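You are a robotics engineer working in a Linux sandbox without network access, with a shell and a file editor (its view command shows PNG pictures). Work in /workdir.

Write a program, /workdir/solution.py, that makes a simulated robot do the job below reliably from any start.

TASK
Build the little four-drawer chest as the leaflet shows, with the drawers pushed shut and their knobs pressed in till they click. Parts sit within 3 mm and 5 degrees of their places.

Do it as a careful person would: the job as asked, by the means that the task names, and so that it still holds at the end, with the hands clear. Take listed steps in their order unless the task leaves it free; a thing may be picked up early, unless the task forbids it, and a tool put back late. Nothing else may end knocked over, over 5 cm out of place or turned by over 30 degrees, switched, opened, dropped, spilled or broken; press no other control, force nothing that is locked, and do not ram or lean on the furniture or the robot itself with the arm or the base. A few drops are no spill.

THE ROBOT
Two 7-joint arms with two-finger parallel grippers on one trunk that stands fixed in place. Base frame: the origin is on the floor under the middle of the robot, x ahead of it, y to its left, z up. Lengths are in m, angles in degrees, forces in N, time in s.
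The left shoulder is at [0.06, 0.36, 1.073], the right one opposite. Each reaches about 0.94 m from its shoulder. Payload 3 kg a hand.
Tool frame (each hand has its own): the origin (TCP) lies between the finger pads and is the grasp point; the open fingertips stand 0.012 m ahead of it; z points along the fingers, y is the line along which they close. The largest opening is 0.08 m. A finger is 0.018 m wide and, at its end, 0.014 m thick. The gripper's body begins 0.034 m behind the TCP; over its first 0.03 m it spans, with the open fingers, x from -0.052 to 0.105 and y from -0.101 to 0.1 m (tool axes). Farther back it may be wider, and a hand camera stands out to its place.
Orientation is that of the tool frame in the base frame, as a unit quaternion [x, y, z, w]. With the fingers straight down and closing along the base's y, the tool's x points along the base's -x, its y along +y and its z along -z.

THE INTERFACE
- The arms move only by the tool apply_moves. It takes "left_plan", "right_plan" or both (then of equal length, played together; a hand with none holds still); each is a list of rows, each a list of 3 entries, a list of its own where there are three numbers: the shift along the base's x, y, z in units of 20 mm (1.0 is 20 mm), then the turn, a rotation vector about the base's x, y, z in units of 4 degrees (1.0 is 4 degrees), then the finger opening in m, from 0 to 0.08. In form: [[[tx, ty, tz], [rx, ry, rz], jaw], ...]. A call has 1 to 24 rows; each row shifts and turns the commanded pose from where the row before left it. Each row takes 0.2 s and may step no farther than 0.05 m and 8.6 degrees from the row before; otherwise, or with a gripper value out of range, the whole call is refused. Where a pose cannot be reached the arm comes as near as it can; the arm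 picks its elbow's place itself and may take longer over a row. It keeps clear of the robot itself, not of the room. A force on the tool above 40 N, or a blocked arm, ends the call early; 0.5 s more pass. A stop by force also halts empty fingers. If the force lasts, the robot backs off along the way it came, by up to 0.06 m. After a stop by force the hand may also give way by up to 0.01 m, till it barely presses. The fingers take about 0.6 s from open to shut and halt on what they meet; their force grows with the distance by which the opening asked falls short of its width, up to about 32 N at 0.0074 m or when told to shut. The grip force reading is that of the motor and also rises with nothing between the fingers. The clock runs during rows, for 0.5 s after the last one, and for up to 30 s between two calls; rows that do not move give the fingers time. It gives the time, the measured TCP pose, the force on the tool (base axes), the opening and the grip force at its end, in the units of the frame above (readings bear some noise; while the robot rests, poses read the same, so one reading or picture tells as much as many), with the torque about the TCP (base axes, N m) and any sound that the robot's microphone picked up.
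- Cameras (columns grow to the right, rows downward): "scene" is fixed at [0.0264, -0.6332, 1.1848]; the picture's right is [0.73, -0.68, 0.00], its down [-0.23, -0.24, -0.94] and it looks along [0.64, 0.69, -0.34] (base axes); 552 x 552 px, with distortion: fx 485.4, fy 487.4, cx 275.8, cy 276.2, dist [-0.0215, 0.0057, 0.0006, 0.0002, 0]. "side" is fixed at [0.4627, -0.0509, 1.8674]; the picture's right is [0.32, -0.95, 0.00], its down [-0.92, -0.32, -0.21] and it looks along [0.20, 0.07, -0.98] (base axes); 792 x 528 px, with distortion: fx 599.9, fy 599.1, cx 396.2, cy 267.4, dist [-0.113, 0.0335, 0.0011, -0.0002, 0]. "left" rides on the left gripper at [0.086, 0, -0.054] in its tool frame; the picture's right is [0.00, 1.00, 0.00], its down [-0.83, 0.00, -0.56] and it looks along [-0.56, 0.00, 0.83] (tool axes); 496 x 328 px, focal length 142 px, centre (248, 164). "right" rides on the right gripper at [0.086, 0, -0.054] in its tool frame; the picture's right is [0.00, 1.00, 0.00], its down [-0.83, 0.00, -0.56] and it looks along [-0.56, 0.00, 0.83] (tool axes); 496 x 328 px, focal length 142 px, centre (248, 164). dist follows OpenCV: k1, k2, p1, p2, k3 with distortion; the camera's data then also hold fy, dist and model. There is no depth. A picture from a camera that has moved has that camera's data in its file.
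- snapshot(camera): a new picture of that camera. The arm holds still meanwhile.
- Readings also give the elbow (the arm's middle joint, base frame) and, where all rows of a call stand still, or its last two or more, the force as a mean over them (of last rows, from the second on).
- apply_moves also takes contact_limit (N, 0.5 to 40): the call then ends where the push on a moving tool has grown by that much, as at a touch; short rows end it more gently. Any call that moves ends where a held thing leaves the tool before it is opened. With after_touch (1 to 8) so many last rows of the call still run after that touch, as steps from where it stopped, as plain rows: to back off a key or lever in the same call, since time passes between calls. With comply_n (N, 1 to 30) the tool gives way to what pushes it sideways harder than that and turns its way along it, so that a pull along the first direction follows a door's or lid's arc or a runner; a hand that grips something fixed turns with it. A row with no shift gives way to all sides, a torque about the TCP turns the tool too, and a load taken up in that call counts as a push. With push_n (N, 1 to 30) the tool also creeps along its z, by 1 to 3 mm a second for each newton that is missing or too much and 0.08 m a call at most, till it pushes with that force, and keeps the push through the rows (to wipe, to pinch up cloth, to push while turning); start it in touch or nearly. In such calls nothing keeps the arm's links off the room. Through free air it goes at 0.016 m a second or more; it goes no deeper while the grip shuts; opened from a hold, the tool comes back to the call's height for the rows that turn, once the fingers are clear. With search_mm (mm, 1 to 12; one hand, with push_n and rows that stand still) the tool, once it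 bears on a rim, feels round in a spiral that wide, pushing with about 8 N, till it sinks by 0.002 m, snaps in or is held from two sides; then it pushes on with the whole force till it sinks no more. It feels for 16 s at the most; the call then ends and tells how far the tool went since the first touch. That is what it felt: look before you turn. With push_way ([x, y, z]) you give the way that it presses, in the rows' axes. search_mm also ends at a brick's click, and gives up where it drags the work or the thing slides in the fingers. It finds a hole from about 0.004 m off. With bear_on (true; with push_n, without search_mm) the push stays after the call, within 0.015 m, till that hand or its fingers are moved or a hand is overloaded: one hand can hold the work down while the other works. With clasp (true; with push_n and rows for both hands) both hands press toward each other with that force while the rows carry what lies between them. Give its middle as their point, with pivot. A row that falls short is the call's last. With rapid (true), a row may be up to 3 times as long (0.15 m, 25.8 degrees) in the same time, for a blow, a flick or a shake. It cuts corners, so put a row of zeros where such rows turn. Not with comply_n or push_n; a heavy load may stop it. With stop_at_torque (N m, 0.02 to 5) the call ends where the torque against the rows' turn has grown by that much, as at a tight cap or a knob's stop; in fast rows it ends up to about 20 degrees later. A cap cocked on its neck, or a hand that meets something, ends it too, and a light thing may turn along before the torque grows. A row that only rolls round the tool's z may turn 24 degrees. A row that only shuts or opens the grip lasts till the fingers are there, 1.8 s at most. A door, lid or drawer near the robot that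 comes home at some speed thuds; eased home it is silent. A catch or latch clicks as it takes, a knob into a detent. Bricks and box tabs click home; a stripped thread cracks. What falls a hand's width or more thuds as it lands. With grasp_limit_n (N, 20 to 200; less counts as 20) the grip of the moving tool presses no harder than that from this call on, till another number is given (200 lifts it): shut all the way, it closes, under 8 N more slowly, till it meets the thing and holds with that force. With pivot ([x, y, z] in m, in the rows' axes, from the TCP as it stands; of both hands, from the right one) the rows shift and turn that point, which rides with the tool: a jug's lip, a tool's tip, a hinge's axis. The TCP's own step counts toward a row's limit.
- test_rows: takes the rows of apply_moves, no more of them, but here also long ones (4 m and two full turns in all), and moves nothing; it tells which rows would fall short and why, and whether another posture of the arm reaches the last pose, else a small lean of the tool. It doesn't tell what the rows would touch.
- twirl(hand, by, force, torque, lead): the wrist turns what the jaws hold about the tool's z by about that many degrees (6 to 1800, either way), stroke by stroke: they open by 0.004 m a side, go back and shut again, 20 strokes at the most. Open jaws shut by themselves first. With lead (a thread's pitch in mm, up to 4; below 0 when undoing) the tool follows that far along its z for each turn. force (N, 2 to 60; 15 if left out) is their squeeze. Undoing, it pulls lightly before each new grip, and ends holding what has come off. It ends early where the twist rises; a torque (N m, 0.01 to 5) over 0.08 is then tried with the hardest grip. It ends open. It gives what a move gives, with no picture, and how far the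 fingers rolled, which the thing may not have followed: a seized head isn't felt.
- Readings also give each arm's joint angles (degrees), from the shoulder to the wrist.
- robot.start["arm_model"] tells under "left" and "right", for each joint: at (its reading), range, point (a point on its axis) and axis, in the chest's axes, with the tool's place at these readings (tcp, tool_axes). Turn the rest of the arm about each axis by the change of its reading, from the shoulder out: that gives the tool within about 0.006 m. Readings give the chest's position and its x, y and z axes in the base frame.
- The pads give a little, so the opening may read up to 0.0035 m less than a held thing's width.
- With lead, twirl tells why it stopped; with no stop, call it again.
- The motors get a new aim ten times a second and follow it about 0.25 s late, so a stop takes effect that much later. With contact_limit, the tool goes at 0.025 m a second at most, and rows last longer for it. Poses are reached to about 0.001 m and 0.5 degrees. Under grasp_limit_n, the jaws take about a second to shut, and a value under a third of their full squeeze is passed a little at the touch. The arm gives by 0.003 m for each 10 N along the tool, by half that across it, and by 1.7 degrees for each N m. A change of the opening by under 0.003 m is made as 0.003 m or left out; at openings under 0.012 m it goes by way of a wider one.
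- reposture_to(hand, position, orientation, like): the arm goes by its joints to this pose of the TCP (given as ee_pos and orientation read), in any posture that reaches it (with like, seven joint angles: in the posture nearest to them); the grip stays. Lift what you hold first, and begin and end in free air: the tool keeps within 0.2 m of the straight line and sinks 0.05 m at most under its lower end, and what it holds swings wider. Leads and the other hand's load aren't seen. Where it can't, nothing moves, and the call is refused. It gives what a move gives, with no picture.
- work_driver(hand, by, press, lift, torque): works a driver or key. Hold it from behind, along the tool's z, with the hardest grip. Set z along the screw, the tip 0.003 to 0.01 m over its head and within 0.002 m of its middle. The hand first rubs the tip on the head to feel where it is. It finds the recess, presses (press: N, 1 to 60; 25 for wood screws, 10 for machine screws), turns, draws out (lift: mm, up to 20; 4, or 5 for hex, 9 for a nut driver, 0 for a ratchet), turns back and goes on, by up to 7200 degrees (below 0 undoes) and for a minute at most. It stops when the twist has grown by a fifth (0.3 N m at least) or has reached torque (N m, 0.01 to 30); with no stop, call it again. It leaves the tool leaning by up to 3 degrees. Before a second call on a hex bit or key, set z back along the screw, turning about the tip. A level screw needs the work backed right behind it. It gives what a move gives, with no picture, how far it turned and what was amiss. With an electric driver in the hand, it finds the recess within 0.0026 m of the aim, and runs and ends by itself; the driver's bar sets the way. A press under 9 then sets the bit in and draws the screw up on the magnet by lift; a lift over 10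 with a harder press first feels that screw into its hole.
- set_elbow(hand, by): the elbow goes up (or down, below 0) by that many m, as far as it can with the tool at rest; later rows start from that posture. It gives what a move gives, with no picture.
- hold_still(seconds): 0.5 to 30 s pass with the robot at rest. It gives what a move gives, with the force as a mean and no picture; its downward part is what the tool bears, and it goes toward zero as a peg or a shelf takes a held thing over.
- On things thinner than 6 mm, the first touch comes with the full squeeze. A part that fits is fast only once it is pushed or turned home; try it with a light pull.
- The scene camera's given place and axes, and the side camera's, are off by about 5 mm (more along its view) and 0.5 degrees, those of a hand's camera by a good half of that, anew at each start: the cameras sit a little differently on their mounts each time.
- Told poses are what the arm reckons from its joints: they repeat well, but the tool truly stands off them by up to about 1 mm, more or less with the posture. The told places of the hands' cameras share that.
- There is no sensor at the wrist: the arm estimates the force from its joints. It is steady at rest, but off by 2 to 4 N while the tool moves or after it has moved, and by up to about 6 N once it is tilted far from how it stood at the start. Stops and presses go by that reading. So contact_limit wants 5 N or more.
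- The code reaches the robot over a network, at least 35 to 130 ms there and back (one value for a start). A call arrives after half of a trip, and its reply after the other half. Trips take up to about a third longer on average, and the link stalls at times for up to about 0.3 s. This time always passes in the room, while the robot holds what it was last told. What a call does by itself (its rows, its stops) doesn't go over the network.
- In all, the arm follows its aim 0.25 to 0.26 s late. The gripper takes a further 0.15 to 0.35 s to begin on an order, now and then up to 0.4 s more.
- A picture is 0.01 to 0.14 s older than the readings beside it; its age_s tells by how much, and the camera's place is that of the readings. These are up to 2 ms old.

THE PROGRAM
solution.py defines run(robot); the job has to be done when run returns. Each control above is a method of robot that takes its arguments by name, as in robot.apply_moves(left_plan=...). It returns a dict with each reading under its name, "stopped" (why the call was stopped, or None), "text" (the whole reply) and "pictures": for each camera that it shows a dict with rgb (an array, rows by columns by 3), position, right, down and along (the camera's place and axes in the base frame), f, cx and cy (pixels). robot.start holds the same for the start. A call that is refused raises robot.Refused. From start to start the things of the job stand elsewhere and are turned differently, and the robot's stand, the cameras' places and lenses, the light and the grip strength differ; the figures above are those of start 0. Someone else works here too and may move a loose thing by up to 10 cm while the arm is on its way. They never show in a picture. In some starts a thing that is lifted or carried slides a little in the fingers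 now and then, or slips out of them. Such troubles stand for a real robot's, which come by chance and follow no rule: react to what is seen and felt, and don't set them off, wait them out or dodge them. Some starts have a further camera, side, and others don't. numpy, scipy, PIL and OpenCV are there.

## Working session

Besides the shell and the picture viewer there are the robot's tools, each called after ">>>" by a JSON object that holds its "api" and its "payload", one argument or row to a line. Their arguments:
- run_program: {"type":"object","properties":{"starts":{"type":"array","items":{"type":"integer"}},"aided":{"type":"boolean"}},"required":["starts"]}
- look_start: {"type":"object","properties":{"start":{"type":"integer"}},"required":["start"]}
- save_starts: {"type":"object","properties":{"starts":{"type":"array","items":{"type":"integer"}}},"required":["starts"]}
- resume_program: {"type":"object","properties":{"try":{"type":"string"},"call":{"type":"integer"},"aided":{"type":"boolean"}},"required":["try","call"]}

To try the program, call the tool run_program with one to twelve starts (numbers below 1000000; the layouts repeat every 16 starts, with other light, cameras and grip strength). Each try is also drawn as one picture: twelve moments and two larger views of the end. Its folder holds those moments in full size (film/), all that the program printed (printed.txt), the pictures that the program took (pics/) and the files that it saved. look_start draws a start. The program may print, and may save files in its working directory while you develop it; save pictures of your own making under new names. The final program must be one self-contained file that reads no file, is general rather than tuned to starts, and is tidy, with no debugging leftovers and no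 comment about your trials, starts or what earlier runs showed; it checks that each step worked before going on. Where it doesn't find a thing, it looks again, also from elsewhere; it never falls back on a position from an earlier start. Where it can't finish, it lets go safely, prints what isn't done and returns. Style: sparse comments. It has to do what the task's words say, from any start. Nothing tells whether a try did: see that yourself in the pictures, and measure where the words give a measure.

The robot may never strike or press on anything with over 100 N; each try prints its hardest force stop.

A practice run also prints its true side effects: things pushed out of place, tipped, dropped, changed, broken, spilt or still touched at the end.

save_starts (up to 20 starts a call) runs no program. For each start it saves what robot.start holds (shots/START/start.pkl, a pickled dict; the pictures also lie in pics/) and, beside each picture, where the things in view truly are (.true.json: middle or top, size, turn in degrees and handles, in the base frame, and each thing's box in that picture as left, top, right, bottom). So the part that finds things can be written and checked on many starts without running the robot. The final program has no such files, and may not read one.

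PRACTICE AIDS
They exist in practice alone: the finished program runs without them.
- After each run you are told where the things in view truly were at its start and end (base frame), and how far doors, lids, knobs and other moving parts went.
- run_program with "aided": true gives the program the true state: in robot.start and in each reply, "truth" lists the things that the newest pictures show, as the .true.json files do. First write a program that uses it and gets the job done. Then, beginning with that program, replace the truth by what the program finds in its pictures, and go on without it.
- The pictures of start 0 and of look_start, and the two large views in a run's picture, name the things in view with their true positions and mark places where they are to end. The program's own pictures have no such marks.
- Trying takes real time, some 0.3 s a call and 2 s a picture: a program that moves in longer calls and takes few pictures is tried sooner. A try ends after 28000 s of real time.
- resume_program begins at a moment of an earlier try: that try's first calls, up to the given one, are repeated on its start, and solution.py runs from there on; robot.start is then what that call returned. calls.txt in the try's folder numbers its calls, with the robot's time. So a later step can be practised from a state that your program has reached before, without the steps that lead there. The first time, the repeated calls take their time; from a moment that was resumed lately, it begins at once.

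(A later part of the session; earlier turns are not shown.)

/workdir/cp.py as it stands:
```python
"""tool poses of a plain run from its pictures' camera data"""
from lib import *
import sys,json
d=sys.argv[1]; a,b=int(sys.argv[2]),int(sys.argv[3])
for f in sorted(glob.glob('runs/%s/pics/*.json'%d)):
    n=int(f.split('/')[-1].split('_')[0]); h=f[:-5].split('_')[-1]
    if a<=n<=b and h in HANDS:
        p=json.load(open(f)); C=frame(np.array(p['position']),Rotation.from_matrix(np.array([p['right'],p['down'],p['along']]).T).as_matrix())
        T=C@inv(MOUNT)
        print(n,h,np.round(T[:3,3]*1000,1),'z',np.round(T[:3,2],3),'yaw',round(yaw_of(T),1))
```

View /workdir/runs/088_start155/film.png

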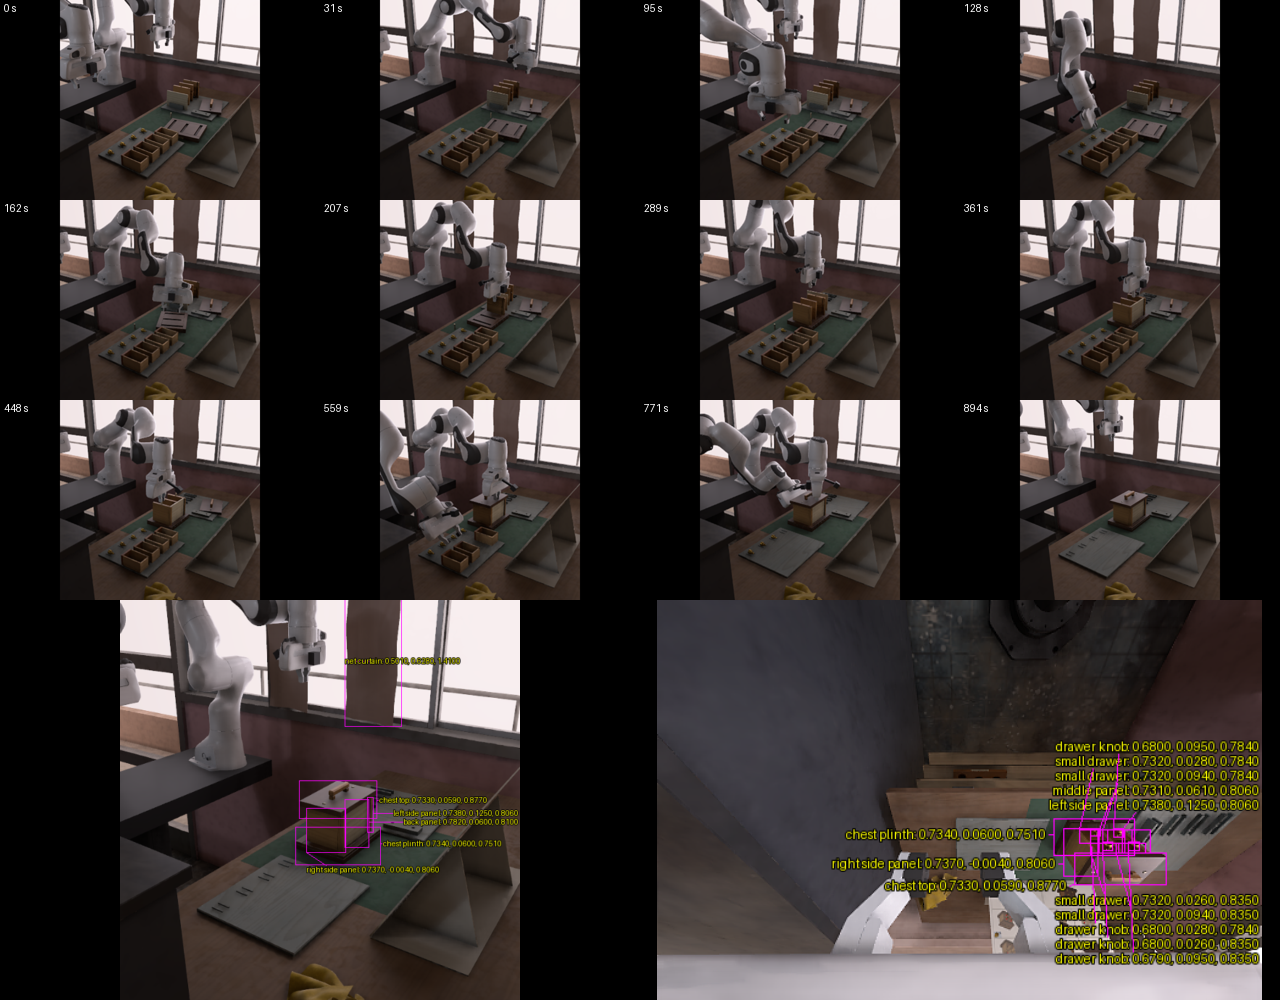

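```bash
cd /workdir && for s in 148 149 155; do echo "== $s"; ls runs/088_start$s/film; ls runs/088_start$s/pics | grep png | tr '\n' ' '; echo; done; cat sheet.py; grep -v -E "test_rows|apply_moves$|snapshot" runs/088_start155/calls.txt | head -20
```

```text
== 148
00_0s.png
01_31s.png
02_95s.png
03_121s.png
04_163s.png
05_232s.png
06_290s.png
07_414s.png
08_522s.png
09_642s.png
10_879s.png
11_975s.png
000_left.png 000_right.png 000_scene.png 000_side.png 008_right.png 016_left.png 024_left.png 029_left.png 036_left.png 041_left.png 047_left.png 055_right.png 060_right.png 066_right.png 071_right.png 077_right.png 082_right.png 088_right.png 091_right.png 094_right.png 105_right.png 112_right.png 118_right.png 120_right.png 131_right.png 140_left.png 142_left.png 152_left.png 154_left.png 164_left.png 169_left.png 172_left.png 181_left.png 183_left.png 193_left.png 198_left.png 200_left.png 209_left.png 212_left.png 214_left.png 224_left.png 231_left.png 233_left.png 235_left.png 243_left.png 245_right.png 247_left.png 249_right.png 254_right.png 260_left.png 266_left.png 268_left.png 271_left.png 282_left.png 284_left.png 304_left.png 309_left.png 311_left.png 314_left.png 324_left.png 326_left.png 348_left.png 353_left.png 355_left.png 363_left.png 365_left.png 374_left.png 380_left.png 390_right.png 392_right.png 400_right.png 403_right.png 419_right.png 424_right.png 426_right.png 434_right.png 437_right.png 451_right.png 464_right.png 466_right.png 480_right.png 483_right.png 485_right.png 500_right.png 510_right.png 512_right.png 519_right.png 525_right.png 535_left.png 546_right.png 548_right.png 555_right.png 558_right.png 561_right.png 575_right.png 580_right.png 582_right.png 589_right.png 591_right.png 609_right.png 611_right.png 618_right.png 624_right.png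 634_left.png 644_right.png 646_right.png 654_right.png 656_right.png 667_right.png 669_right.png 671_right.png 678_right.png 680_right.png 696_right.png 698_right.png 705_right.png 711_right.png 721_left.png 733_right.png 735_right.png 742_right.png 744_right.png 
== 149
00_0s.png
01_30s.png
02_94s.png
03_124s.png
04_177s.png
05_224s.png
06_315s.png
07_392s.png
08_541s.png
09_672s.png
10_878s.png
11_956s.png
000_left.png 000_right.png 000_scene.png 000_side.png 008_right.png 016_left.png 024_left.png 029_left.png 035_left.png 040_left.png 046_left.png 051_left.png 057_left.png 068_right.png 073_right.png 079_right.png 084_right.png 093_left.png 095_left.png 098_left.png 109_left.png 116_left.png 126_left.png 128_left.png 132_left.png 142_left.png 149_left.png 160_left.png 162_left.png 168_left.png 174_left.png 179_left.png 184_left.png 186_left.png 197_left.png 203_left.png 205_left.png 214_left.png 216_left.png 218_left.png 228_left.png 233_left.png 235_left.png 244_left.png 246_left.png 256_left.png 261_left.png 263_left.png 272_left.png 274_left.png 284_left.png 291_left.png 293_left.png 295_left.png 303_left.png 305_right.png 307_left.png 309_right.png 313_right.png 320_left.png 325_left.png 327_left.png 330_left.png 341_left.png 343_left.png 363_left.png 369_left.png 371_left.png 374_left.png 386_left.png 388_left.png 405_left.png 410_left.png 412_left.png 420_left.png 422_left.png 429_left.png 434_left.png 444_right.png 446_right.png 454_right.png 457_right.png 472_right.png 477_right.png 479_right.png 488_right.png 491_right.png 505_right.png 510_right.png 512_right.png 521_right.png 524_right.png 538_right.png 550_right.png 552_right.png 559_right.png 565_right.png 575_left.png 585_right.png 587_right.png 594_right.png 597_right.png 599_right.png 614_right.png 619_right.png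 621_right.png 628_right.png 630_right.png 632_right.png 644_right.png 646_right.png 653_right.png 655_right.png 666_right.png 668_right.png 676_right.png 678_right.png 680_right.png 695_right.png 697_right.png 704_right.png 711_right.png 721_left.png 732_right.png 734_right.png 736_right.png 744_right.png 746_right.png 
== 155
00_0s.png
01_31s.png
02_95s.png
03_128s.png
04_162s.png
05_207s.png
06_289s.png
07_361s.png
08_448s.png
09_559s.png
10_771s.png
11_894s.png
000_left.png 000_right.png 000_scene.png 000_side.png 008_right.png 016_left.png 024_left.png 029_left.png 035_left.png 040_left.png 046_left.png 051_left.png 057_left.png 066_right.png 071_right.png 077_right.png 082_right.png 091_left.png 093_left.png 096_left.png 107_left.png 114_left.png 119_left.png 122_left.png 129_left.png 134_left.png 136_left.png 143_left.png 150_left.png 152_left.png 159_left.png 164_left.png 166_left.png 176_left.png 178_left.png 188_left.png 193_left.png 196_left.png 205_left.png 207_left.png 217_left.png 223_left.png 225_left.png 234_left.png 236_left.png 246_left.png 254_left.png 256_left.png 258_left.png 266_left.png 268_right.png 270_left.png 272_right.png 276_right.png 283_left.png 288_left.png 291_left.png 294_left.png 304_left.png 306_left.png 322_left.png 327_left.png 329_left.png 333_left.png 347_left.png 352_left.png 358_left.png 364_left.png 366_left.png 369_left.png 380_left.png 382_left.png 398_left.png 403_left.png 405_left.png 414_left.png 416_left.png 423_left.png 431_left.png 442_right.png 444_right.png 453_right.png 456_right.png 470_right.png 475_right.png 478_right.png 486_right.png 489_right.png 492_right.png 494_right.png 510_right.png 515_right.png 517_right.png 526_right.png 529_right.png 543_right.png 553_right.png 555_right.png 562_right.png 568_right.png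 578_left.png 588_right.png 591_right.png 598_right.png 601_right.png 616_right.png 621_right.png 623_right.png 630_right.png 632_right.png 634_right.png 636_right.png 648_right.png 650_right.png 657_right.png 659_right.png 661_right.png 673_right.png 675_right.png 682_right.png 684_right.png 686_right.png 688_right.png 699_right.png 701_right.png 710_right.png 712_right.png 714_right.png 
import sys,cv2,numpy as np,glob
d=sys.argv[1]; x0,x1,y0,y1,z=map(int,sys.argv[2].split(',')); ims=[]
for n in sys.argv[4:]:
    f=glob.glob('runs/%s/pics/%s_*.png'%(d,n))[0]; im=cv2.resize(cv2.imread(f)[y0:y1,x0:x1],None,fx=z,fy=z,interpolation=cv2.INTER_CUBIC)
    im=(255*(im/255.)**0.7).astype(np.uint8); cv2.putText(im,n,(5,20),0,0.7,(0,255,255),2); ims.append(im)
c=int(sys.argv[3])
while len(ims)%c: ims.append(ims[0]*0)
cv2.imwrite('/tmp/sheet.png',np.vstack([np.hstack(ims[i:i+c]) for i in range(0,len(ims),c)]))
127 161.9 s set_elbow
389 494.4 s reposture_to
538 699.5 s set_elbow
```

```bash
cd /workdir && python3 cp.py 088_start155 0 200 | head -120
```

```text
0 left [ 542.6  280.2 1080.1] z [ 0. -0. -1.] yaw -180.0
0 right [ 585.  -328.1 1033.1] z [-0. -0. -1.] yaw -180.0
8 right [ 582.9  -66.1 1032.7] z [ 0.004 -0.001 -1.   ] yaw -179.0
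16 left [ 709.   136.7 1032.8] z [-0.001  0.001 -1.   ] yaw -178.9
24 left [735.  319.6 954.9] z [ 0.     0.001 -1.   ] yaw -179.7
29 left [765.1 249.7 955. ] z [-0.004  0.003 -1.   ] yaw 110.1
35 left [765.4 349.4 954.7] z [ 0.002 -0.001 -1.   ] yaw -110.3
40 left [814.1 298.8 954.8] z [ 0.338  0.    -0.941] yaw 180.0
46 left [724.2  79.9 954.4] z [ 0.001 -0.    -1.   ] yaw 179.8
51 left [794.6  49.1 935.7] z [ 0.166 -0.201 -0.966] yaw 130.0
57 left [794.2  28.9 934.7] z [ 0.169  0.198 -0.966] yaw -130.3
66 right [ 763.8 -149.2  914.2] z [-0.     0.003 -1.   ] yaw 179.7
71 right [ 794.6 -140.5  914.5] z [ 0.001  0.002 -1.   ] yaw -110.1
77 right [ 824.7 -249.9  915. ] z [ 0.259  0.    -0.966] yaw 180.0
82 right [ 794.5 -289.1  914.9] z [ 0.001  0.002 -1.   ] yaw 109.8
91 left [704.5  87.7 811.4] z [ 0.297  0.171 -0.94 ] yaw -150.2
93 left [710.7  91.9 791.8] z [ 0.295  0.174 -0.94 ] yaw -149.8
96 left [710.5  92.  791.4] z [ 0.296  0.167 -0.94 ] yaw 129.5
107 left [ 642.3 -110.8  778.8] z [ 0.297  0.173 -0.939] yaw -149.7
114 left [ 630.4 -117.   797.9] z [ 0.297  0.173 -0.939] yaw -149.7
119 left [784.9   0.3 832.5] z [ 0.367  0.055 -0.929] yaw -170.7
122 left [785.3   0.1 793. ] z [ 0.368  0.055 -0.928] yaw -170.7
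129 left [746.9  67.  816.7] z [ 0.321 -0.188 -0.928] yaw 149.5
134 left [802.6  26.  832.3] z [ 0.326 -0.192 -0.926] yaw 150.0
136 left [802.   26.1 792.7] z [ 0.328 -0.189 -0.926] yaw 150.6
143 left [755.2  48.5 816.2] z [ 0.148 -0.34  -0.929] yaw 113.2
150 left [757.3  48.1 831.7] z [ 0.16  -0.342 -0.926] yaw 114.5
152 left [756.9  47.9 792.5] z [ 0.16  -0.341 -0.926] yaw 114.4
159 left [726.4  63.3 816.5] z [ 0.002 -0.377 -0.926] yaw 90.1
164 left [673.3 410.4 895. ] z [-0.    -0.006 -1.   ] yaw -177.5
166 left [673.1 411.  875.3] z [-0.001 -0.006 -1.   ] yaw -177.5
176 left [734.4 105.9 869.8] z [ 0.001  0.004 -1.   ] yaw 179.9
178 left [734.5 127.2 862.4] z [-0.006 -0.    -1.   ] yaw 179.9
188 left [734.6 127.9 881.8] z [-0.003  0.002 -1.   ] yaw 179.8
193 left [678.2 280.8 895.1] z [-0.003 -0.002 -1.   ] yaw -177.5
196 left [678.2 280.3 874.5] z [-0.003 -0.002 -1.   ] yaw -177.5
```

```bash
cd /workdir && python3 - <<'E'
import cv2,numpy as np,glob
rows=[]
for s,ns in (('148',('304','348','363')),('149',('363','405','420')),('155',('322','398','414'))):
    ims=[]
    for n in ns:
        f=glob.glob('runs/088_start%s/pics/%s_*.png'%(s,n))[0]; im=cv2.resize(cv2.imread(f)[40:300,90:410],None,fx=1.6,fy=1.6,interpolation=cv2.INTER_CUBIC)
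        im=(255*(im/255.)**0.7).astype(np.uint8); cv2.putText(im,s+' '+n,(5,20),0,0.7,(0,255,255),2); ims.append(im)
    rows.append(np.hstack(ims))
cv2.imwrite('/tmp/dw.png',np.vstack(rows))
E
cat src/k_job.py
```

```text
# ---------------------------------------------------------------- the job

DRAWER_WAY = [mm(0, -128, 6), mm(0, -106, 0.75), mm(0, -40, 0.75)]
KNOB_WAY = [KNOB_SEAT @ mm(0, -45, 0), KNOB_SEAT]
# A knob that misses its hole may rear in the fingers. Put back as if it had, it falls level either way.
KNOB_REARED = mm(0, -9, 0) @ turn("x", 40) @ mm(0, 9, 0)
HOLD_SPOTS = [(x, 42, 132) for x in (0, -30, 30)] + [(x, y, 132) for y in (42, 28, 14) for x in (-71, 71)]
DRAWER_PUSH = tool_at((0, -0.0615, 0.026), 90, FRONT_TILT, True)


def either_way(seat):
    return [seat, seat @ turn("z", 180)]


# Leaning fingertips set into a slot of the plinth, by which it can be slid and turned.
WEDGES = [Grip(on_tips(mm(x, y, 22) @ turn("z", heading) @ tool_at((-0.0045, 0, -0.004), 0, 22, flip)), jaw, 0)
          for x, y, jaw in [(0, -3.5, 0.055)] + [(x, y, jaw) for y, jaw in ((3, 0.06), (-18, 0.03), (24, 0.03))
                                                 for x in (-PITCH, PITCH)]
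          for flip in (False, True) for heading in (0, 180)]
# A finger's corner hooked into an end of the middle slot: it reaches farther, but only draws the plinth along.
HOOKS = [Grip(on_tips(mm(0, y, 19) @ turn("z", heading) @ mm(5, -3.75 * side, 0) @ turn("x", 18 * side)
                      @ tool_at((0, 0, 0), 0, tilt, flip), 0.07), 0.07, 0)
         for y, heading in ((-50.25, 90), (43.25, -90)) for tilt, flip in ((28, False), (36, True)) for side in (1, -1)]


class Job(Handler):
    def __init__(self, robot):
        super().__init__(robot)
        self.station = None

    # ---- where the chest is built

    def front_poses(self, chest):
        """Where the tool has to be for the drawers and knobs of a chest with this pose."""
        return [chest @ seat @ X @ grip.pose for seat in DRAWER_SEATS
                for way, grip in ((DRAWER_WAY, DRAWER_GRIPS[0]), (KNOB_WAY, KNOB_GRIPS[0])) for X in way]

    def holds(self, arm, chest):
        """Options for bearing on the top with shut fingers, out of the way of the hand that works at the front."""
        things = [hand_at(T, 0.06) for T in self.front_poses(chest)[8:]]
        carcass = Thing("chest", self.world.carcass, chest)
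        tilts, headings, rolls = range(0, 76, 15), range(0, 360, 30), (0, 180, 90, 270)
        for tilt, spot, heading, roll in itertools.product(tilts, HOLD_SPOTS, headings, rolls):
            T = on_tips(chest @ mm(*spot) @ tool_at((0, 0, 0), heading, tilt) @ turn("z", roll))
            poses = [raised(T, 0.05), T]
            if (in_range(arm, poses) and clear(poses[::-1], 0, things, 0.012)
                    and clear([raised(T, 0.004)], 0, [carcass])):
                yield arm, poses, None

    def worth(self, chest):
        """In how many ways, up to five, the chest could be held there; 0 if it could not be built there."""
        world, back = self.world, self.world.panels[3]
        arm, front = self.nearest_arms(world.board.pose)[0], self.front_poses(chest)
        fixed = [world.bench, world.rack, world.board]
        if any(touch(PLINTH, raised(chest, 0.008), t.shape, t.pose, 0.006) for t in fixed):
            return 0
        if not (clear(front, 0.06, fixed + world.knobs + world.drawers, 0.002) and self.postures(arm, front)):
            return 0
        backs = ([back.pose @ grip.pose, raised(chest @ S @ grip.pose, 0.12), chest @ S @ grip.pose]
                 for grip in BACK_GRIPS for S in either_way(back.seat))
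        if not any(self.postures(hand, poses) for poses in backs for hand in self.arms):
            return 0
        holds = (1 for _, poses, _ in self.holds(arm.other, chest) if self.postures(arm.other, poses))
        return sum(itertools.islice(holds, 5))

    def choose_station(self):
        best = 0
        for yaw, x, aside in itertools.product((0, 20, -20, 50, -50), (0.135, 0.115, 0.1, 0.085), (0.025, 0.012, 0)):
            y, to_rack = self.world.gap_middle(x)
            station = self.world.bench.pose @ flat(x, y + to_rack * aside, 0, yaw) @ FACING
            if best < 5 and (worth := self.worth(station)) > best:
                best, self.station = worth, station
        if not best:
            raise Trouble("no place to build the chest at")

    # ---- step 1: the plinth

    def plinth_path(self):
        world, start = self.world, self.world.chest.pose
        things = world.obstacles(world.chest, world.bench, world.leaflet, *world.dowels)
        spots = [move(world.bench.pose, (x, world.gap_middle(x)[0] + dy, 0))
                 for x in (0.16, 0.135, 0.19, 0.11, 0.22) for dy in (0, 0.008, -0.008)]
        ways = [[]] + [[frame(p, start[:3, :3]), frame(p, self.station[:3, :3])] for p in spots]
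        for margin, way in itertools.product((0.012, 0.005, 0.001), ways):
            path = sampled([start, *way, self.station], 0.01, 5)
            midway = [T for T in path
                      if all(np.dot(apart(T, end), (1, 0.002)) > 2 * margin for end in (start, self.station))]
            if not any(touch(PLINTH, T, t.shape, t.pose, margin) for T in midway for t in things):
                return path
        raise Trouble("no room to slide the plinth")

    def clear_dowels(self, path):
        """Stands dowels aside that are in the plinth's way or would be shut in; returns one that stays in its way."""
        world = self.world
        for dowel in world.dowels:
            others, walls = world.obstacles(world.chest, *world.panels), Thing("chest", world.walls, self.station)
            tools = (dowel.pose @ grip.pose for grip in DOWEL_GRIPS + HALF_GRIPS)
            takes = ([backed(T, 0.06), T, raised(T, 0.11)] for T in tools)
            in_way = any(touch(PLINTH, T, DOWEL, dowel.pose, 0.01) for T in path)
            if in_way or not any(clear(poses, 0.024, others) and clear(sampled(poses, 0.02, 9), 0.024, [walls], 0.005)
                                 and any(self.postures(arm, poses) for arm in self.arms) for poses in takes):
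                if not self.relocate(dowel, world.free_places(dowel, path[::2])) and in_way:
                    return dowel

    def path_away(self, dowel):
        """A short slide of the plinth that gives the fingers room at a dowel."""
        start, things = self.world.chest.pose, self.world.obstacles(self.world.chest, self.world.bench)
        ends = [shifted(start, move(turn("z", heading), (0.03, 0, 0))) for heading in range(0, 360, 30)]
        for end in sorted(ends, key=lambda T: -PLINTH.distance(move(inv(T), dowel.pose[:3, 3]))):
            path = sampled([start, end], 0.005, 5)
            if not any(touch(PLINTH, T, t.shape, t.pose, MM) for T in path[1:] for t in things):
                return path
        raise Trouble("a dowel is in the plinth's way")

    def strokes(self, path):
        """Options for sliding the plinth along the path, or along as much of it as may be."""
        legs = [(WEDGES, path[:max(2, int(share * len(path)))]) for share in (1, 0.7, 0.45, 0.25)]
        for length in (0.075, 0.035):
            leg = [frame(T[:3, 3], path[0][:3, :3]) for T in path if apart(path[0], T)[0] < length]
            way = unit(move(inv(path[0]), leg[-1][:3, 3]))
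            legs.append(([hook for hook in HOOKS if np.sign(hook.pose[1, 3]) * way[1] > 0.6], leg))
        for wedge, leg in ((wedge, leg) for wedges, leg in legs for wedge in wedges):
            poses = [T @ wedge.pose for T in leg]
            before, after = [raised(poses[0], 0.06), raised(poses[0], 0.03)], [poses[-1], raised(poses[-1], 0.04)]
            for arm in self.nearest_arms(poses[0], poses[-1]):
                things = self.obstacles(arm, self.world.chest)
                if in_range(arm, poses) and clear(before + poses[::2] + after, wedge.jaw, things, 0.004):
                    yield arm, before[1:] + poses[:-1:max(4, len(poses) // 10)] + after, (wedge, leg)

    def bring_plinth(self):
        chest = self.world.chest
        for _ in range(10):
            off, angle = apart(chest.pose, self.station)
            if off < 0.006 and angle < 3:
                self.station = chest.pose
                self.clear_dowels([chest.pose])
                return
            path = self.plinth_path()
            if dowel := self.clear_dowels(path):
                path = self.path_away(dowel)
            option = self.choose(self.strokes(path))
            if not option:
                raise Trouble("no way to slide the plinth")
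            arm, _, (wedge, leg) = option
            arm.jaw = wedge.jaw
            self.travel(arm, raised(chest.pose @ wedge.pose, 0.06))
            for height in (0.02, 0.008):
                view = arm.look()
                self.sight(view, chest)
                if self.world.slot_contrast([view]) < -0.05:
                    chest.pose = chest.pose @ turn("z", 180)
                if np.any(np.greater(apart(chest.pose, path[0]), (0.008, 6))):
                    raise Trouble("the plinth is not as it was")
                arm.go(raised(chest.pose @ wedge.pose, height), pace=0.02)
            arm.feel(-UP * 0.012)
            if arm.pose[2, 3] > (chest.pose @ wedge.pose)[2, 3] + 0.006:
                raise Trouble("the fingertips missed the plinth's slot", chest)
            arm.press(-UP, 8, 3)
            poses = [T @ wedge.pose for T in sampled([chest.pose] + leg[1:], 0.005, 3)]
            steps = [between(A, B) * [1, 1, 0, 0, 0, 1] for A, B in zip(poses, poses[1:])]
            arm.play(steps, push_n=8, push_way=[0, 0, -1])
            slid = arm.pose @ inv(wedge.pose)
            chest.pose = flat(*slid[:2, 3], self.world.level, yaw_of(slid))
            arm.shift(UP * 0.05)
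            self.sight(arm.look(), chest)
        raise Trouble("the plinth does not get to its place")

    # ---- steps 2 to 6: the carcass

    def fit_from_above(self, part, choices, depth, insert, lean=np.eye(4), aside=0):
        """Fits the part by the first of the choices (grip, seat) that the arms can manage."""
        chest = self.world.chest
        ways = [(grip, [S @ frame((aside, 0, depth + 0.018)), raised(S @ lean, 0.004), S]) for grip, S in choices]
        taken = self.fetch(option for grip, way in ways for option in self.carries([part], [grip], chest, way))
        if not taken and not upright(part.pose):
            taken = self.hand_over(part, ways)
        if not taken:
            raise Trouble(f"no way to fit the {part.name}", part)
        arm, (above, _, seat) = taken
        self.travel(arm, self.tool_for(arm, chest.pose @ above))
        self.lower(arm, seat, depth, insert)

    def fit_panel(self, panel):
        """It comes down over the plinth's flat face, not over the edges of its slot."""
        seat = self.world.chest.pose @ panel.seat
        side = np.sign(move(inv(seat), self.nearest_arms(panel.pose, seat)[0].chain.shoulder)[0])
        corner = np.array([side * 6 * MM, panel.shape.low[1], 0])
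        insert = functools.partial(self.into_slot, corner=corner, ways=itertools.cycle(SLOT_WAYS))
        self.fit_from_above(panel, itertools.product(PANEL_GRIPS + END_GRIPS + CRAMPED_GRIPS, [panel.seat]), 0.008,
                            insert, leaning(corner, 7, 5), 0.022 if panel.shape is LEFT_SIDE else -0.022)

    def fit_back(self, back):
        self.fit_from_above(back, itertools.product(BACK_GRIPS, either_way(back.seat)), 0.096, self.into_grooves)

    def fetch_dowel(self, seat):
        """The camera had best look along the panel: then a dowel that misses its hole cannot pass beside it."""
        world = self.world
        loose = [dowel for dowel in world.dowels if not dowel.fitted]
        ways = [(grip, [raised(S, 0.032), raised(S, 0.009)]) for kind in (DOWEL_GRIPS, HALF_GRIPS)
                for heading in (90, 60, 120, 30, 150, 0) for grip in kind
                for S in either_way(seat @ turn("z", heading - yaw_of(grip.pose)))]

        def options(dowels):
            return (option for grip, way in ways for option in self.carries(dowels, [grip], world.chest, way))

        for _ in range(3):
            taken = self.fetch(options(loose))
            if taken:
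                return taken
            if not any(self.relocate(dowel, self.handy(dowel, world.free_places(dowel), options)) for dowel in loose):
                break
        raise Trouble("no way to take a dowel", min(loose, key=lambda dowel: dowel.match))

    def fit_dowel(self, seat):
        chest, hole = self.world.chest, Part("hole", DOWEL_HOLE, seat)
        arm, (above, _) = self.fetch_dowel(seat)
        turned = frame(R=above[:3, :3])
        self.travel(arm, self.tool_for(arm, chest.pose @ above))
        for _ in range(3):
            self.align(arm, hole, raised(turned, 0.024))
            if self.into_hole(arm, hole.pose @ turned, 0.014):
                return self.leave_seated(arm, seat, hole.pose, True)
            arm.shift(UP * 0.024, 0.006)
        raise Trouble("the dowel does not go into its hole", chest)

    def fit_top(self):
        top = self.world.top
        self.fit_from_above(top, itertools.product(TOP_GRIPS, either_way(top.seat)), 0.016, self.onto_dowels)

    # ---- steps 7 and 8: drawers and knobs

    def steady_chest(self):
        if self.steadying:
            return self.renew_hold()
        chest = self.world.chest
        option = self.choose(self.holds(self.nearest_arms(self.world.board.pose)[1], chest.pose))
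        if not option:
            raise Trouble("no way to hold the chest")
        arm, (above, T), _ = option
        arm.jaw = 0
        self.travel(arm, above)
        if self.sight(arm.look(), chest, enough=0.35) > 0.008:
            raise Trouble("the chest has been moved")
        arm.go(raised(T, 0.008), pace=0.02)
        arm.feel(-UP * 0.014)
        arm.press(-UP, 26, bear_on=True)
        self.steadying = arm

    def renew_hold(self):
        """An overload of either arm ends the push."""
        if self.steadying.force[2] < 12:
            self.steadying.press(-UP, 26, bear_on=True)

    def fetch_from_board(self, parts, grips, ref, way):
        """Picks up a drawer or knob for the front. One that is out of the wrist's reach is first set down nearer."""
        loose, homes = [part for part in parts if not part.fitted], [part.holder.pose @ part.home for part in parts]
        options = functools.partial(self.carries, grips=grips, ref=ref, way=way)
        for _ in range(3):
            self.steady_chest()
            taken = self.fetch(options(loose))
            if taken:
                return taken[0]
            self.leave_chest()
            if not any(self.relocate(part, self.handy(part, homes, options)) for part in loose):
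                break
        raise Trouble(f"no way to take a {parts[0].name}", min(loose, key=lambda part: part.match))

    def fit_drawer(self, seat):
        world, chest = self.world, self.world.chest
        arm = self.fetch_from_board(world.drawers, DRAWER_GRIPS, chest, [seat @ X for X in DRAWER_WAY])
        drawer = arm.held
        self.travel(arm, self.tool_for(arm, chest.pose @ seat @ DRAWER_WAY[0]))
        for _ in range(4):
            self.renew_hold()
            self.align(arm, chest, seat @ DRAWER_WAY[1], seat @ DRAWER_WAY[0])
            inward, goal = chest.pose[:3, 1], chest.pose @ seat @ mm(0, 0, 0.75)
            if self.enter(arm, goal, inward, 0.093, 0.007):
                arm.feel(inward * (self.short(arm, goal, inward) - 0.04), 10)
            if self.short(arm, goal, inward) < 0.046:
                self.release(arm, -inward * 0.035)
                return world.attach(drawer, seat)
            arm.shift(inward * (self.short(arm, goal, inward) - 0.112), 0.006)
        raise Trouble("the drawer does not go into its opening")

    def shut(self, seat):
        """Pushes a drawer home with the shut fingertips."""
        self.steady_chest()
        arm, chest = self.steadying.other, self.world.chest
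        inward, home = chest.pose[:3, 1], chest.pose @ seat @ DRAWER_PUSH
        arm.grip(0)
        if not self.choose([(arm, [shifted(home, -inward * 0.055), shifted(home, -inward * 0.003)], None)]):
            raise Trouble("no way to shut the drawer")
        self.travel(arm, shifted(home, -inward * 0.055))
        for limit in (7, 14, 22):
            arm.feel(inward * (between(arm.pose, home)[:3] @ inward + 0.004), limit)
            stop = arm.pose
            if between(stop, home)[:3] @ inward < 1.5 * MM:
                break
        arm.shift(-inward * 0.05)
        self.sight(arm.look(), chest, 0.4)
        if between(stop, chest.pose @ seat @ DRAWER_PUSH)[:3] @ inward > 5 * MM:
            raise Trouble("the drawer is not shut")

    def fit_knob(self, drawer):
        world, chest = self.world, self.world.chest
        arm = self.fetch_from_board(world.knobs, KNOB_GRIPS, drawer, KNOB_WAY)
        knob, clicks = arm.held, arm.clicks
        self.travel(arm, self.tool_for(arm, drawer.pose @ KNOB_WAY[0]))
        self.renew_hold()
        self.align(arm, drawer, KNOB_SEAT @ mm(0, -38, 0))
        inward = chest.pose[:3, 1]
        goal = raised(drawer.pose @ KNOB_SEAT, world.level - chest.pose[2, 3])  # the arm tells heights best
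        if not self.advance(arm, shifted(goal, -inward * 0.01)):
            self.advance(arm, shifted(goal, inward * 0.004))
        if arm.clicks == clicks and self.short(arm, goal, inward) > 2.6 * MM:
            arm.press(inward, 9, 2, search_mm=4)
        for force in (12, 17, 23):
            if arm.clicks == clicks and self.short(arm, goal, inward) < 3.5 * MM:
                arm.press(inward, force, 6)
        if arm.clicks == clicks:
            arm.shift(inward * (self.short(arm, goal, inward) - 0.05), 0.008)
            knob.pose = knob.gripped = knob.pose @ KNOB_REARED
            raise Trouble("the knob does not click in")
        self.release(arm, -inward * 0.045)
        world.attach(knob, drawer.seat @ KNOB_SEAT)

    # ---- the whole

    def attempt(self, step, *arguments):
        """Does a step, and again after a trouble, unless its part has been fitted by then."""
        lost, troubles, fitted = [], [], self.world.fitted
        while True:
            try:
                self.recover(lost, len(troubles) > 1)
                if fitted == self.world.fitted:
                    step(*arguments)
                return
            except Trouble as trouble:
                print("trouble:", trouble)
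                troubles.append(str(trouble))
                if len(troubles) > 9 or troubles.count(troubles[-1]) > 3:
                    raise
                if trouble.missing and trouble.missing not in lost:
                    lost.append(trouble.missing)

    def recover(self, lost, afresh):
        for arm in self.arms:
            self.let_go(arm)
        if lost or afresh:
            self.leave_chest()
        while lost:
            self.search(lost[-1])
            lost.pop()

    def build(self):
        world = self.world
        self.attempt(self.find_bench)
        self.attempt(self.survey)
        self.choose_station()
        self.attempt(self.bring_plinth)
        for panel in world.panels:
            self.attempt(self.fit_back if panel.shape is BACK else self.fit_panel, panel)
        for seat in DOWEL_SEATS:
            self.attempt(self.fit_dowel, seat)
        self.attempt(self.fit_top)
        for seat in DRAWER_SEATS:
            self.attempt(self.fit_drawer, seat)
            self.attempt(self.shut, seat)
        for drawer in sorted(world.drawers, key=lambda drawer: drawer.seat[2, 3]):
            self.attempt(self.fit_knob, drawer)

    def withdraw(self):
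        """Lets go of everything and takes the hands clear."""
        for step, arm in itertools.product((self.let_go, self.retire), self.arms):
            try:
                self.leave_chest()
                step(arm)
            except Trouble as trouble:
                print("trouble:", trouble)


def run(robot):
    job = Job(robot)
    try:
        job.build()
    except Exception as trouble:
        print("Not finished:", trouble, "- not fitted:", ", ".join(p.name for p in job.world.parts[1:] if not p.fitted))
    job.withdraw()
```

View /tmp/dw.png

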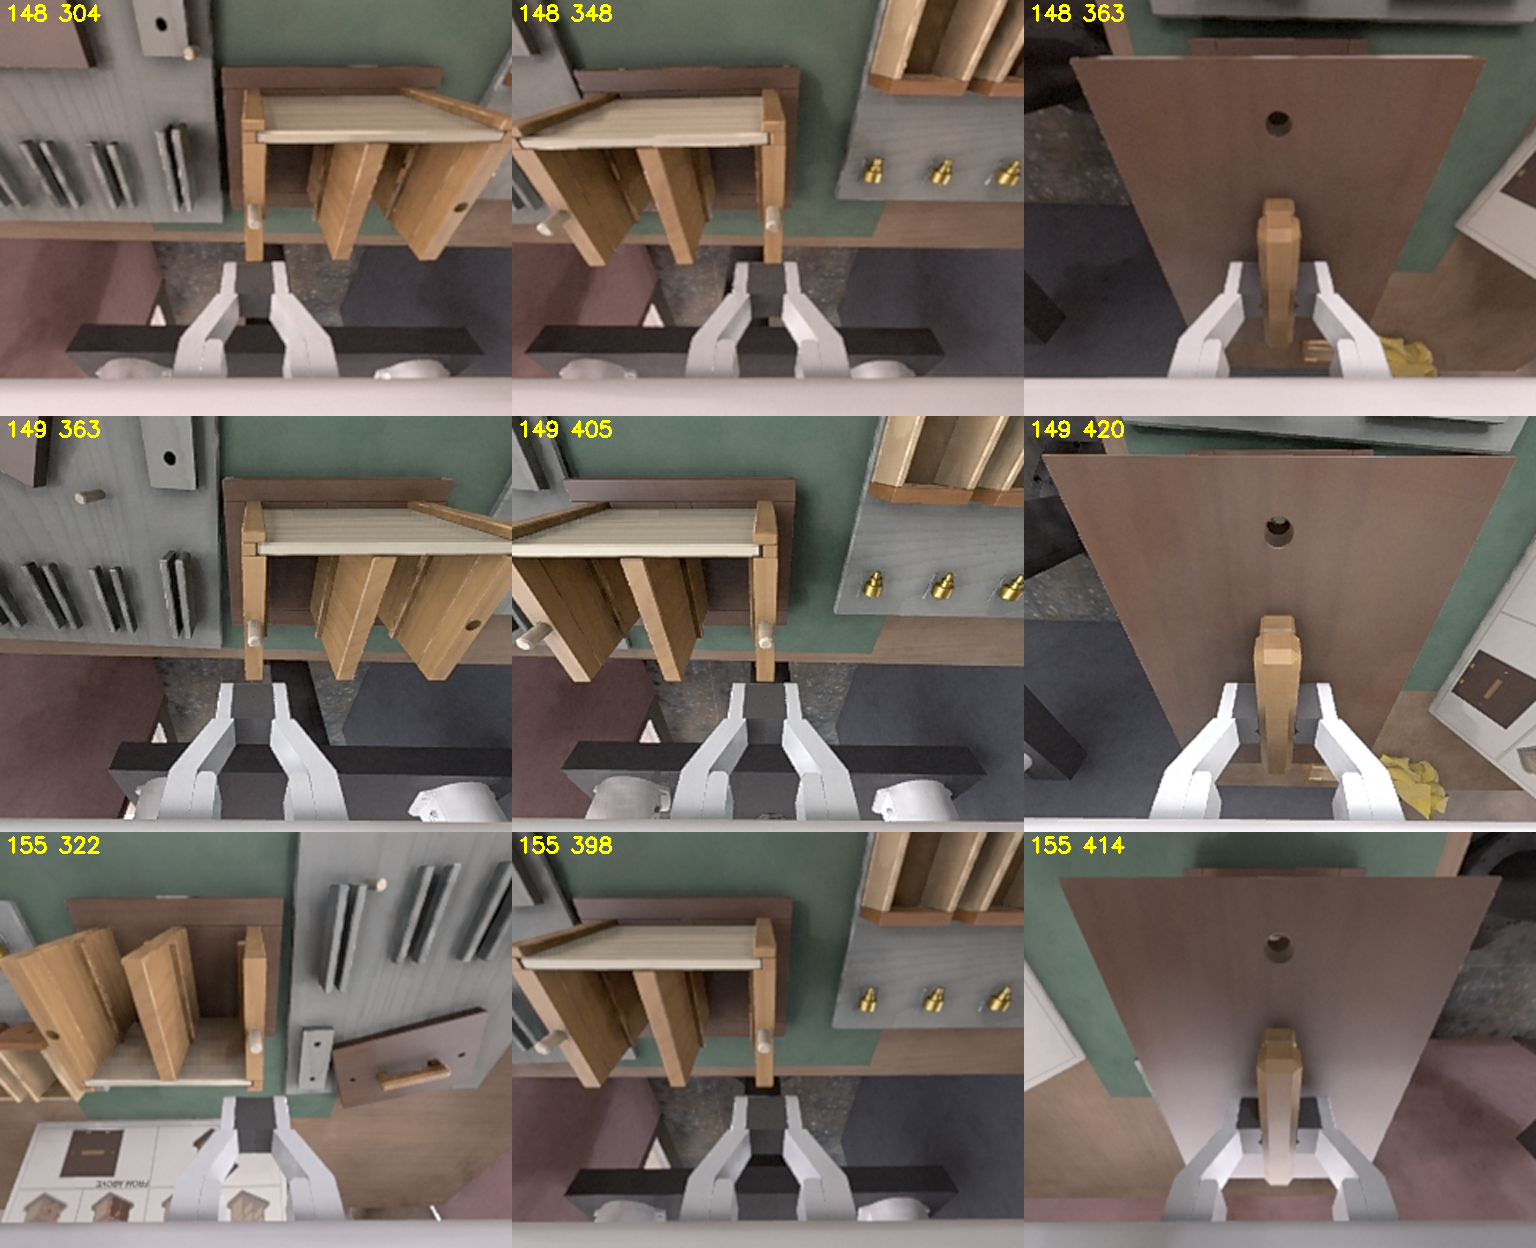

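```bash
cd /workdir && awk '{k=$4; if(k!=p){if(p!="")print s"-"l, t, p; s=$1; t=$2} p=k; l=$1} END{print s"-"l,t,p}' runs/088_start151/calls.txt | awk -F'[- ]' '$2-$1>12 || ($1>95 && $1<4800 && $4!="test_rows")' | head -120; ls runs/088_start151/pics | grep png | sort -n | tr '\n' ' ' | cut -c1-1500; echo; grep -n -i -E "stop|force" runs/088_start155/calls.txt | head
```

```text
98-98 133.6 apply_moves
102-102 138.9 apply_moves
103-103 139.0 snapshot
107-107 142.3 apply_moves
108-108 142.4 snapshot
112-112 145.9 apply_moves
113-113 146.0 snapshot
115-115 153.2 apply_moves
119-119 158.9 apply_moves
120-120 159.0 snapshot
121-121 160.0 set_elbow
125-125 163.1 apply_moves
126-126 163.2 snapshot
130-130 166.5 apply_moves
131-131 166.6 snapshot
135-135 169.7 apply_moves
136-136 169.8 snapshot
138-138 180.7 apply_moves
142-143 186.8 apply_moves
144-144 187.7 snapshot
145-145 189.3 apply_moves
146-146 189.4 snapshot
148-148 192.0 apply_moves
149-149 192.1 snapshot
150-155 194.5 apply_moves
157-157 204.7 apply_moves
158-158 204.8 snapshot
159-163 205.6 apply_moves
164-164 210.9 snapshot
165-165 212.1 set_elbow
169-170 217.8 apply_moves
171-171 219.1 snapshot
175-175 222.4 apply_moves
176-176 222.5 snapshot
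180-181 225.8 apply_moves
182-182 226.8 snapshot
186-186 231.3 apply_moves
187-187 231.4 snapshot
188-188 232.6 set_elbow
192-192 235.7 apply_moves
193-193 235.8 snapshot
197-197 238.9 apply_moves
198-198 239.0 snapshot
202-202 242.2 apply_moves
203-203 242.2 snapshot
205-206 250.6 apply_moves
210-211 259.1 apply_moves
212-212 261.4 snapshot
213-213 263.4 apply_moves
214-214 263.5 snapshot
215-219 264.6 apply_moves
220-220 269.5 snapshot
221-221 270.8 set_elbow
222-2610 275.4 test_rows
2611-2611 671.6 apply_moves
2612-2672 675.6 test_rows
2673-2673 683.9 apply_moves
2675-2675 685.1 apply_moves
2676-2856 687.7 test_rows
2857-2857 717.5 apply_moves
2858-2918 721.5 test_rows
2919-2919 729.8 apply_moves
2920-3292 732.5 test_rows
3293-3293 793.6 apply_moves
3294-3354 797.0 test_rows
3355-3355 804.8 apply_moves
3357-3357 806.0 apply_moves
3358-3538 808.2 test_rows
3539-3539 835.7 apply_moves
3540-3600 839.4 test_rows
3601-3601 847.5 apply_moves
3603-3603 848.7 apply_moves
3604-3784 851.2 test_rows
3785-3785 880.2 apply_moves
3786-3846 883.9 test_rows
3847-3847 892.1 apply_moves
3849-3849 893.4 apply_moves
3850-4222 895.9 test_rows
4223-4223 956.4 apply_moves
4224-4284 959.6 test_rows
4285-4285 967.4 apply_moves
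4287-4287 968.6 apply_moves
4288-4468 970.7 test_rows
4469-4469 997.8 apply_moves
4470-4530 1001.0 test_rows
4531-4531 1008.7 apply_moves
4533-4533 1009.9 apply_moves
4534-4714 1011.9 test_rows
4715-4715 1037.7 apply_moves
4716-4776 1040.4 test_rows
4777-4778 1047.8 apply_moves
4780-4780 1051.7 apply_moves
4782-4783 1058.8 apply_moves
4784-4784 1064.8 reposture_to
4788-4788 1068.8 apply_moves
4789-4789 1068.9 snapshot
4790-4790 1070.9 apply_moves
4791-4791 1071.0 snapshot
4792-4796 1072.1 apply_moves
4797-4797 1080.8 snapshot
5092-5111 1501.3 apply_moves
000_left.png 000_right.png 000_scene.png 000_side.png 008_right.png 016_left.png 024_left.png 029_left.png 035_left.png 040_left.png 046_left.png 051_left.png 057_left.png 066_right.png 071_right.png 077_right.png 082_right.png 093_left.png 095_left.png 099_left.png 118_right.png 124_right.png 129_right.png 137_left.png 144_left.png 149_left.png 154_left.png 164_right.png 166_right.png 169_right.png 179_right.png 186_right.png 193_right.png 199_right.png 205_right.png 210_right.png 217_right.png 222_right.png 227_right.png 237_left.png 239_left.png 246_left.png 4857_left.png 4859_left.png 4865_left.png 4870_left.png 4872_left.png 4881_left.png 4883_left.png 4892_left.png 4897_left.png 4899_left.png 4907_left.png 4909_left.png 4919_left.png 4924_left.png 4926_left.png 4934_left.png 4936_left.png 4945_left.png 4952_left.png 4954_left.png 4956_left.png 4964_left.png 4966_right.png 4968_left.png 4970_right.png 4974_right.png 4980_left.png 4985_left.png 4987_left.png 4990_left.png 5000_left.png 5002_left.png 5018_left.png 5028_right.png 5030_right.png 5033_right.png 5048_right.png 5053_right.png 5058_right.png 5063_right.png 5068_right.png 5073_right.png 5082_left.png 5089_right.png 5091_right.png 5099_right.png 5105_right.png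 5113_right.png 5115_right.png 5124_right.png 5126_right.png 5146_right.png 5154_left.png 5156_left.png 5164_left.png 5166_left.png 5193_left.png 5198_left.png 5207_right.png 5209_right.png 5217_right.png 5220_right.png 5235_right.png 5240_right.png 5242_righ
```

```bash
cd /workdir && python3 cp.py 088_start155 280 440; python3 sheet.py 088_start155 60,440,20,310,1 4 327 329 333 347 352 358 364 366 369 380 382 398
```

```text
283 left [776.5  95.2 884.6] z [ 0.  0. -1.] yaw 89.7
288 left [ 641.4 -110.8  811.5] z [ 0.003 -0.004 -1.   ] yaw -179.9
291 left [ 641.5 -109.5  791.6] z [ 0.    -0.002 -1.   ] yaw -179.9
294 left [ 641.2 -110.   791. ] z [-0.006 -0.002 -1.   ] yaw -100.1
304 left [729.  128.6 896.1] z [ 0.     0.007 -1.   ] yaw 179.9
306 left [729.4 128.4 888.1] z [ 0.003 -0.    -1.   ] yaw 180.0
322 left [729.9 127.5 926.9] z [-0.002  0.001 -1.   ] yaw 179.9
327 left [649.1 224.8 820.8] z [ 0.002 -0.003 -1.   ] yaw 120.2
329 left [648.1 224.3 800.6] z [-0.001 -0.002 -1.   ] yaw 119.7
333 left [648.1 225.2 800.7] z [ 0.001  0.005 -1.   ] yaw 75.2
347 left [648.9 224.9 900.3] z [ 0.08  -0.149 -0.986] yaw 119.9
352 left [648.5 224.7 900.3] z [ 0.171 -0.002 -0.985] yaw 180.0
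358 left [648.9 224.3 899.9] z [ 0.086  0.146 -0.986] yaw -119.8
364 left [649.4 224.3 821.7] z [ 0.001 -0.    -1.   ] yaw 120.1
366 left [649.5 224.7 801.2] z [ 0.002 -0.    -1.   ] yaw 120.1
369 left [649.9 224.8 800.6] z [ 0.001  0.004 -1.   ] yaw 75.3
380 left [729.5  -6.3 896.9] z [ 0.002  0.    -1.   ] yaw 0.0
382 left [729.5  -6.2 889.2] z [ 0.001  0.001 -1.   ] yaw 0.0
398 left [729.3  -6.4 926.9] z [ 0.001 -0.005 -1.   ] yaw 0.1
403 left [851.9 327.1 828.8] z [-0.003 -0.006 -1.   ] yaw 108.7
405 left [853.  327.6 808.5] z [-0.003 -0.006 -1.   ] yaw 108.7
414 left [728.3  61.6 924. ] z [-0.001 -0.001 -1.   ] yaw -90.1
416 left [729.2  60.9 916.9] z [ 0.003 -0.008 -1.   ] yaw -90.1
423 left [729.2  61.2 926.7] z [ 0.003 -0.007 -1.   ] yaw -90.1
431 left [771.9  60.2 933.5] z [ 0.    -0.004 -1.   ] yaw -0.5
```

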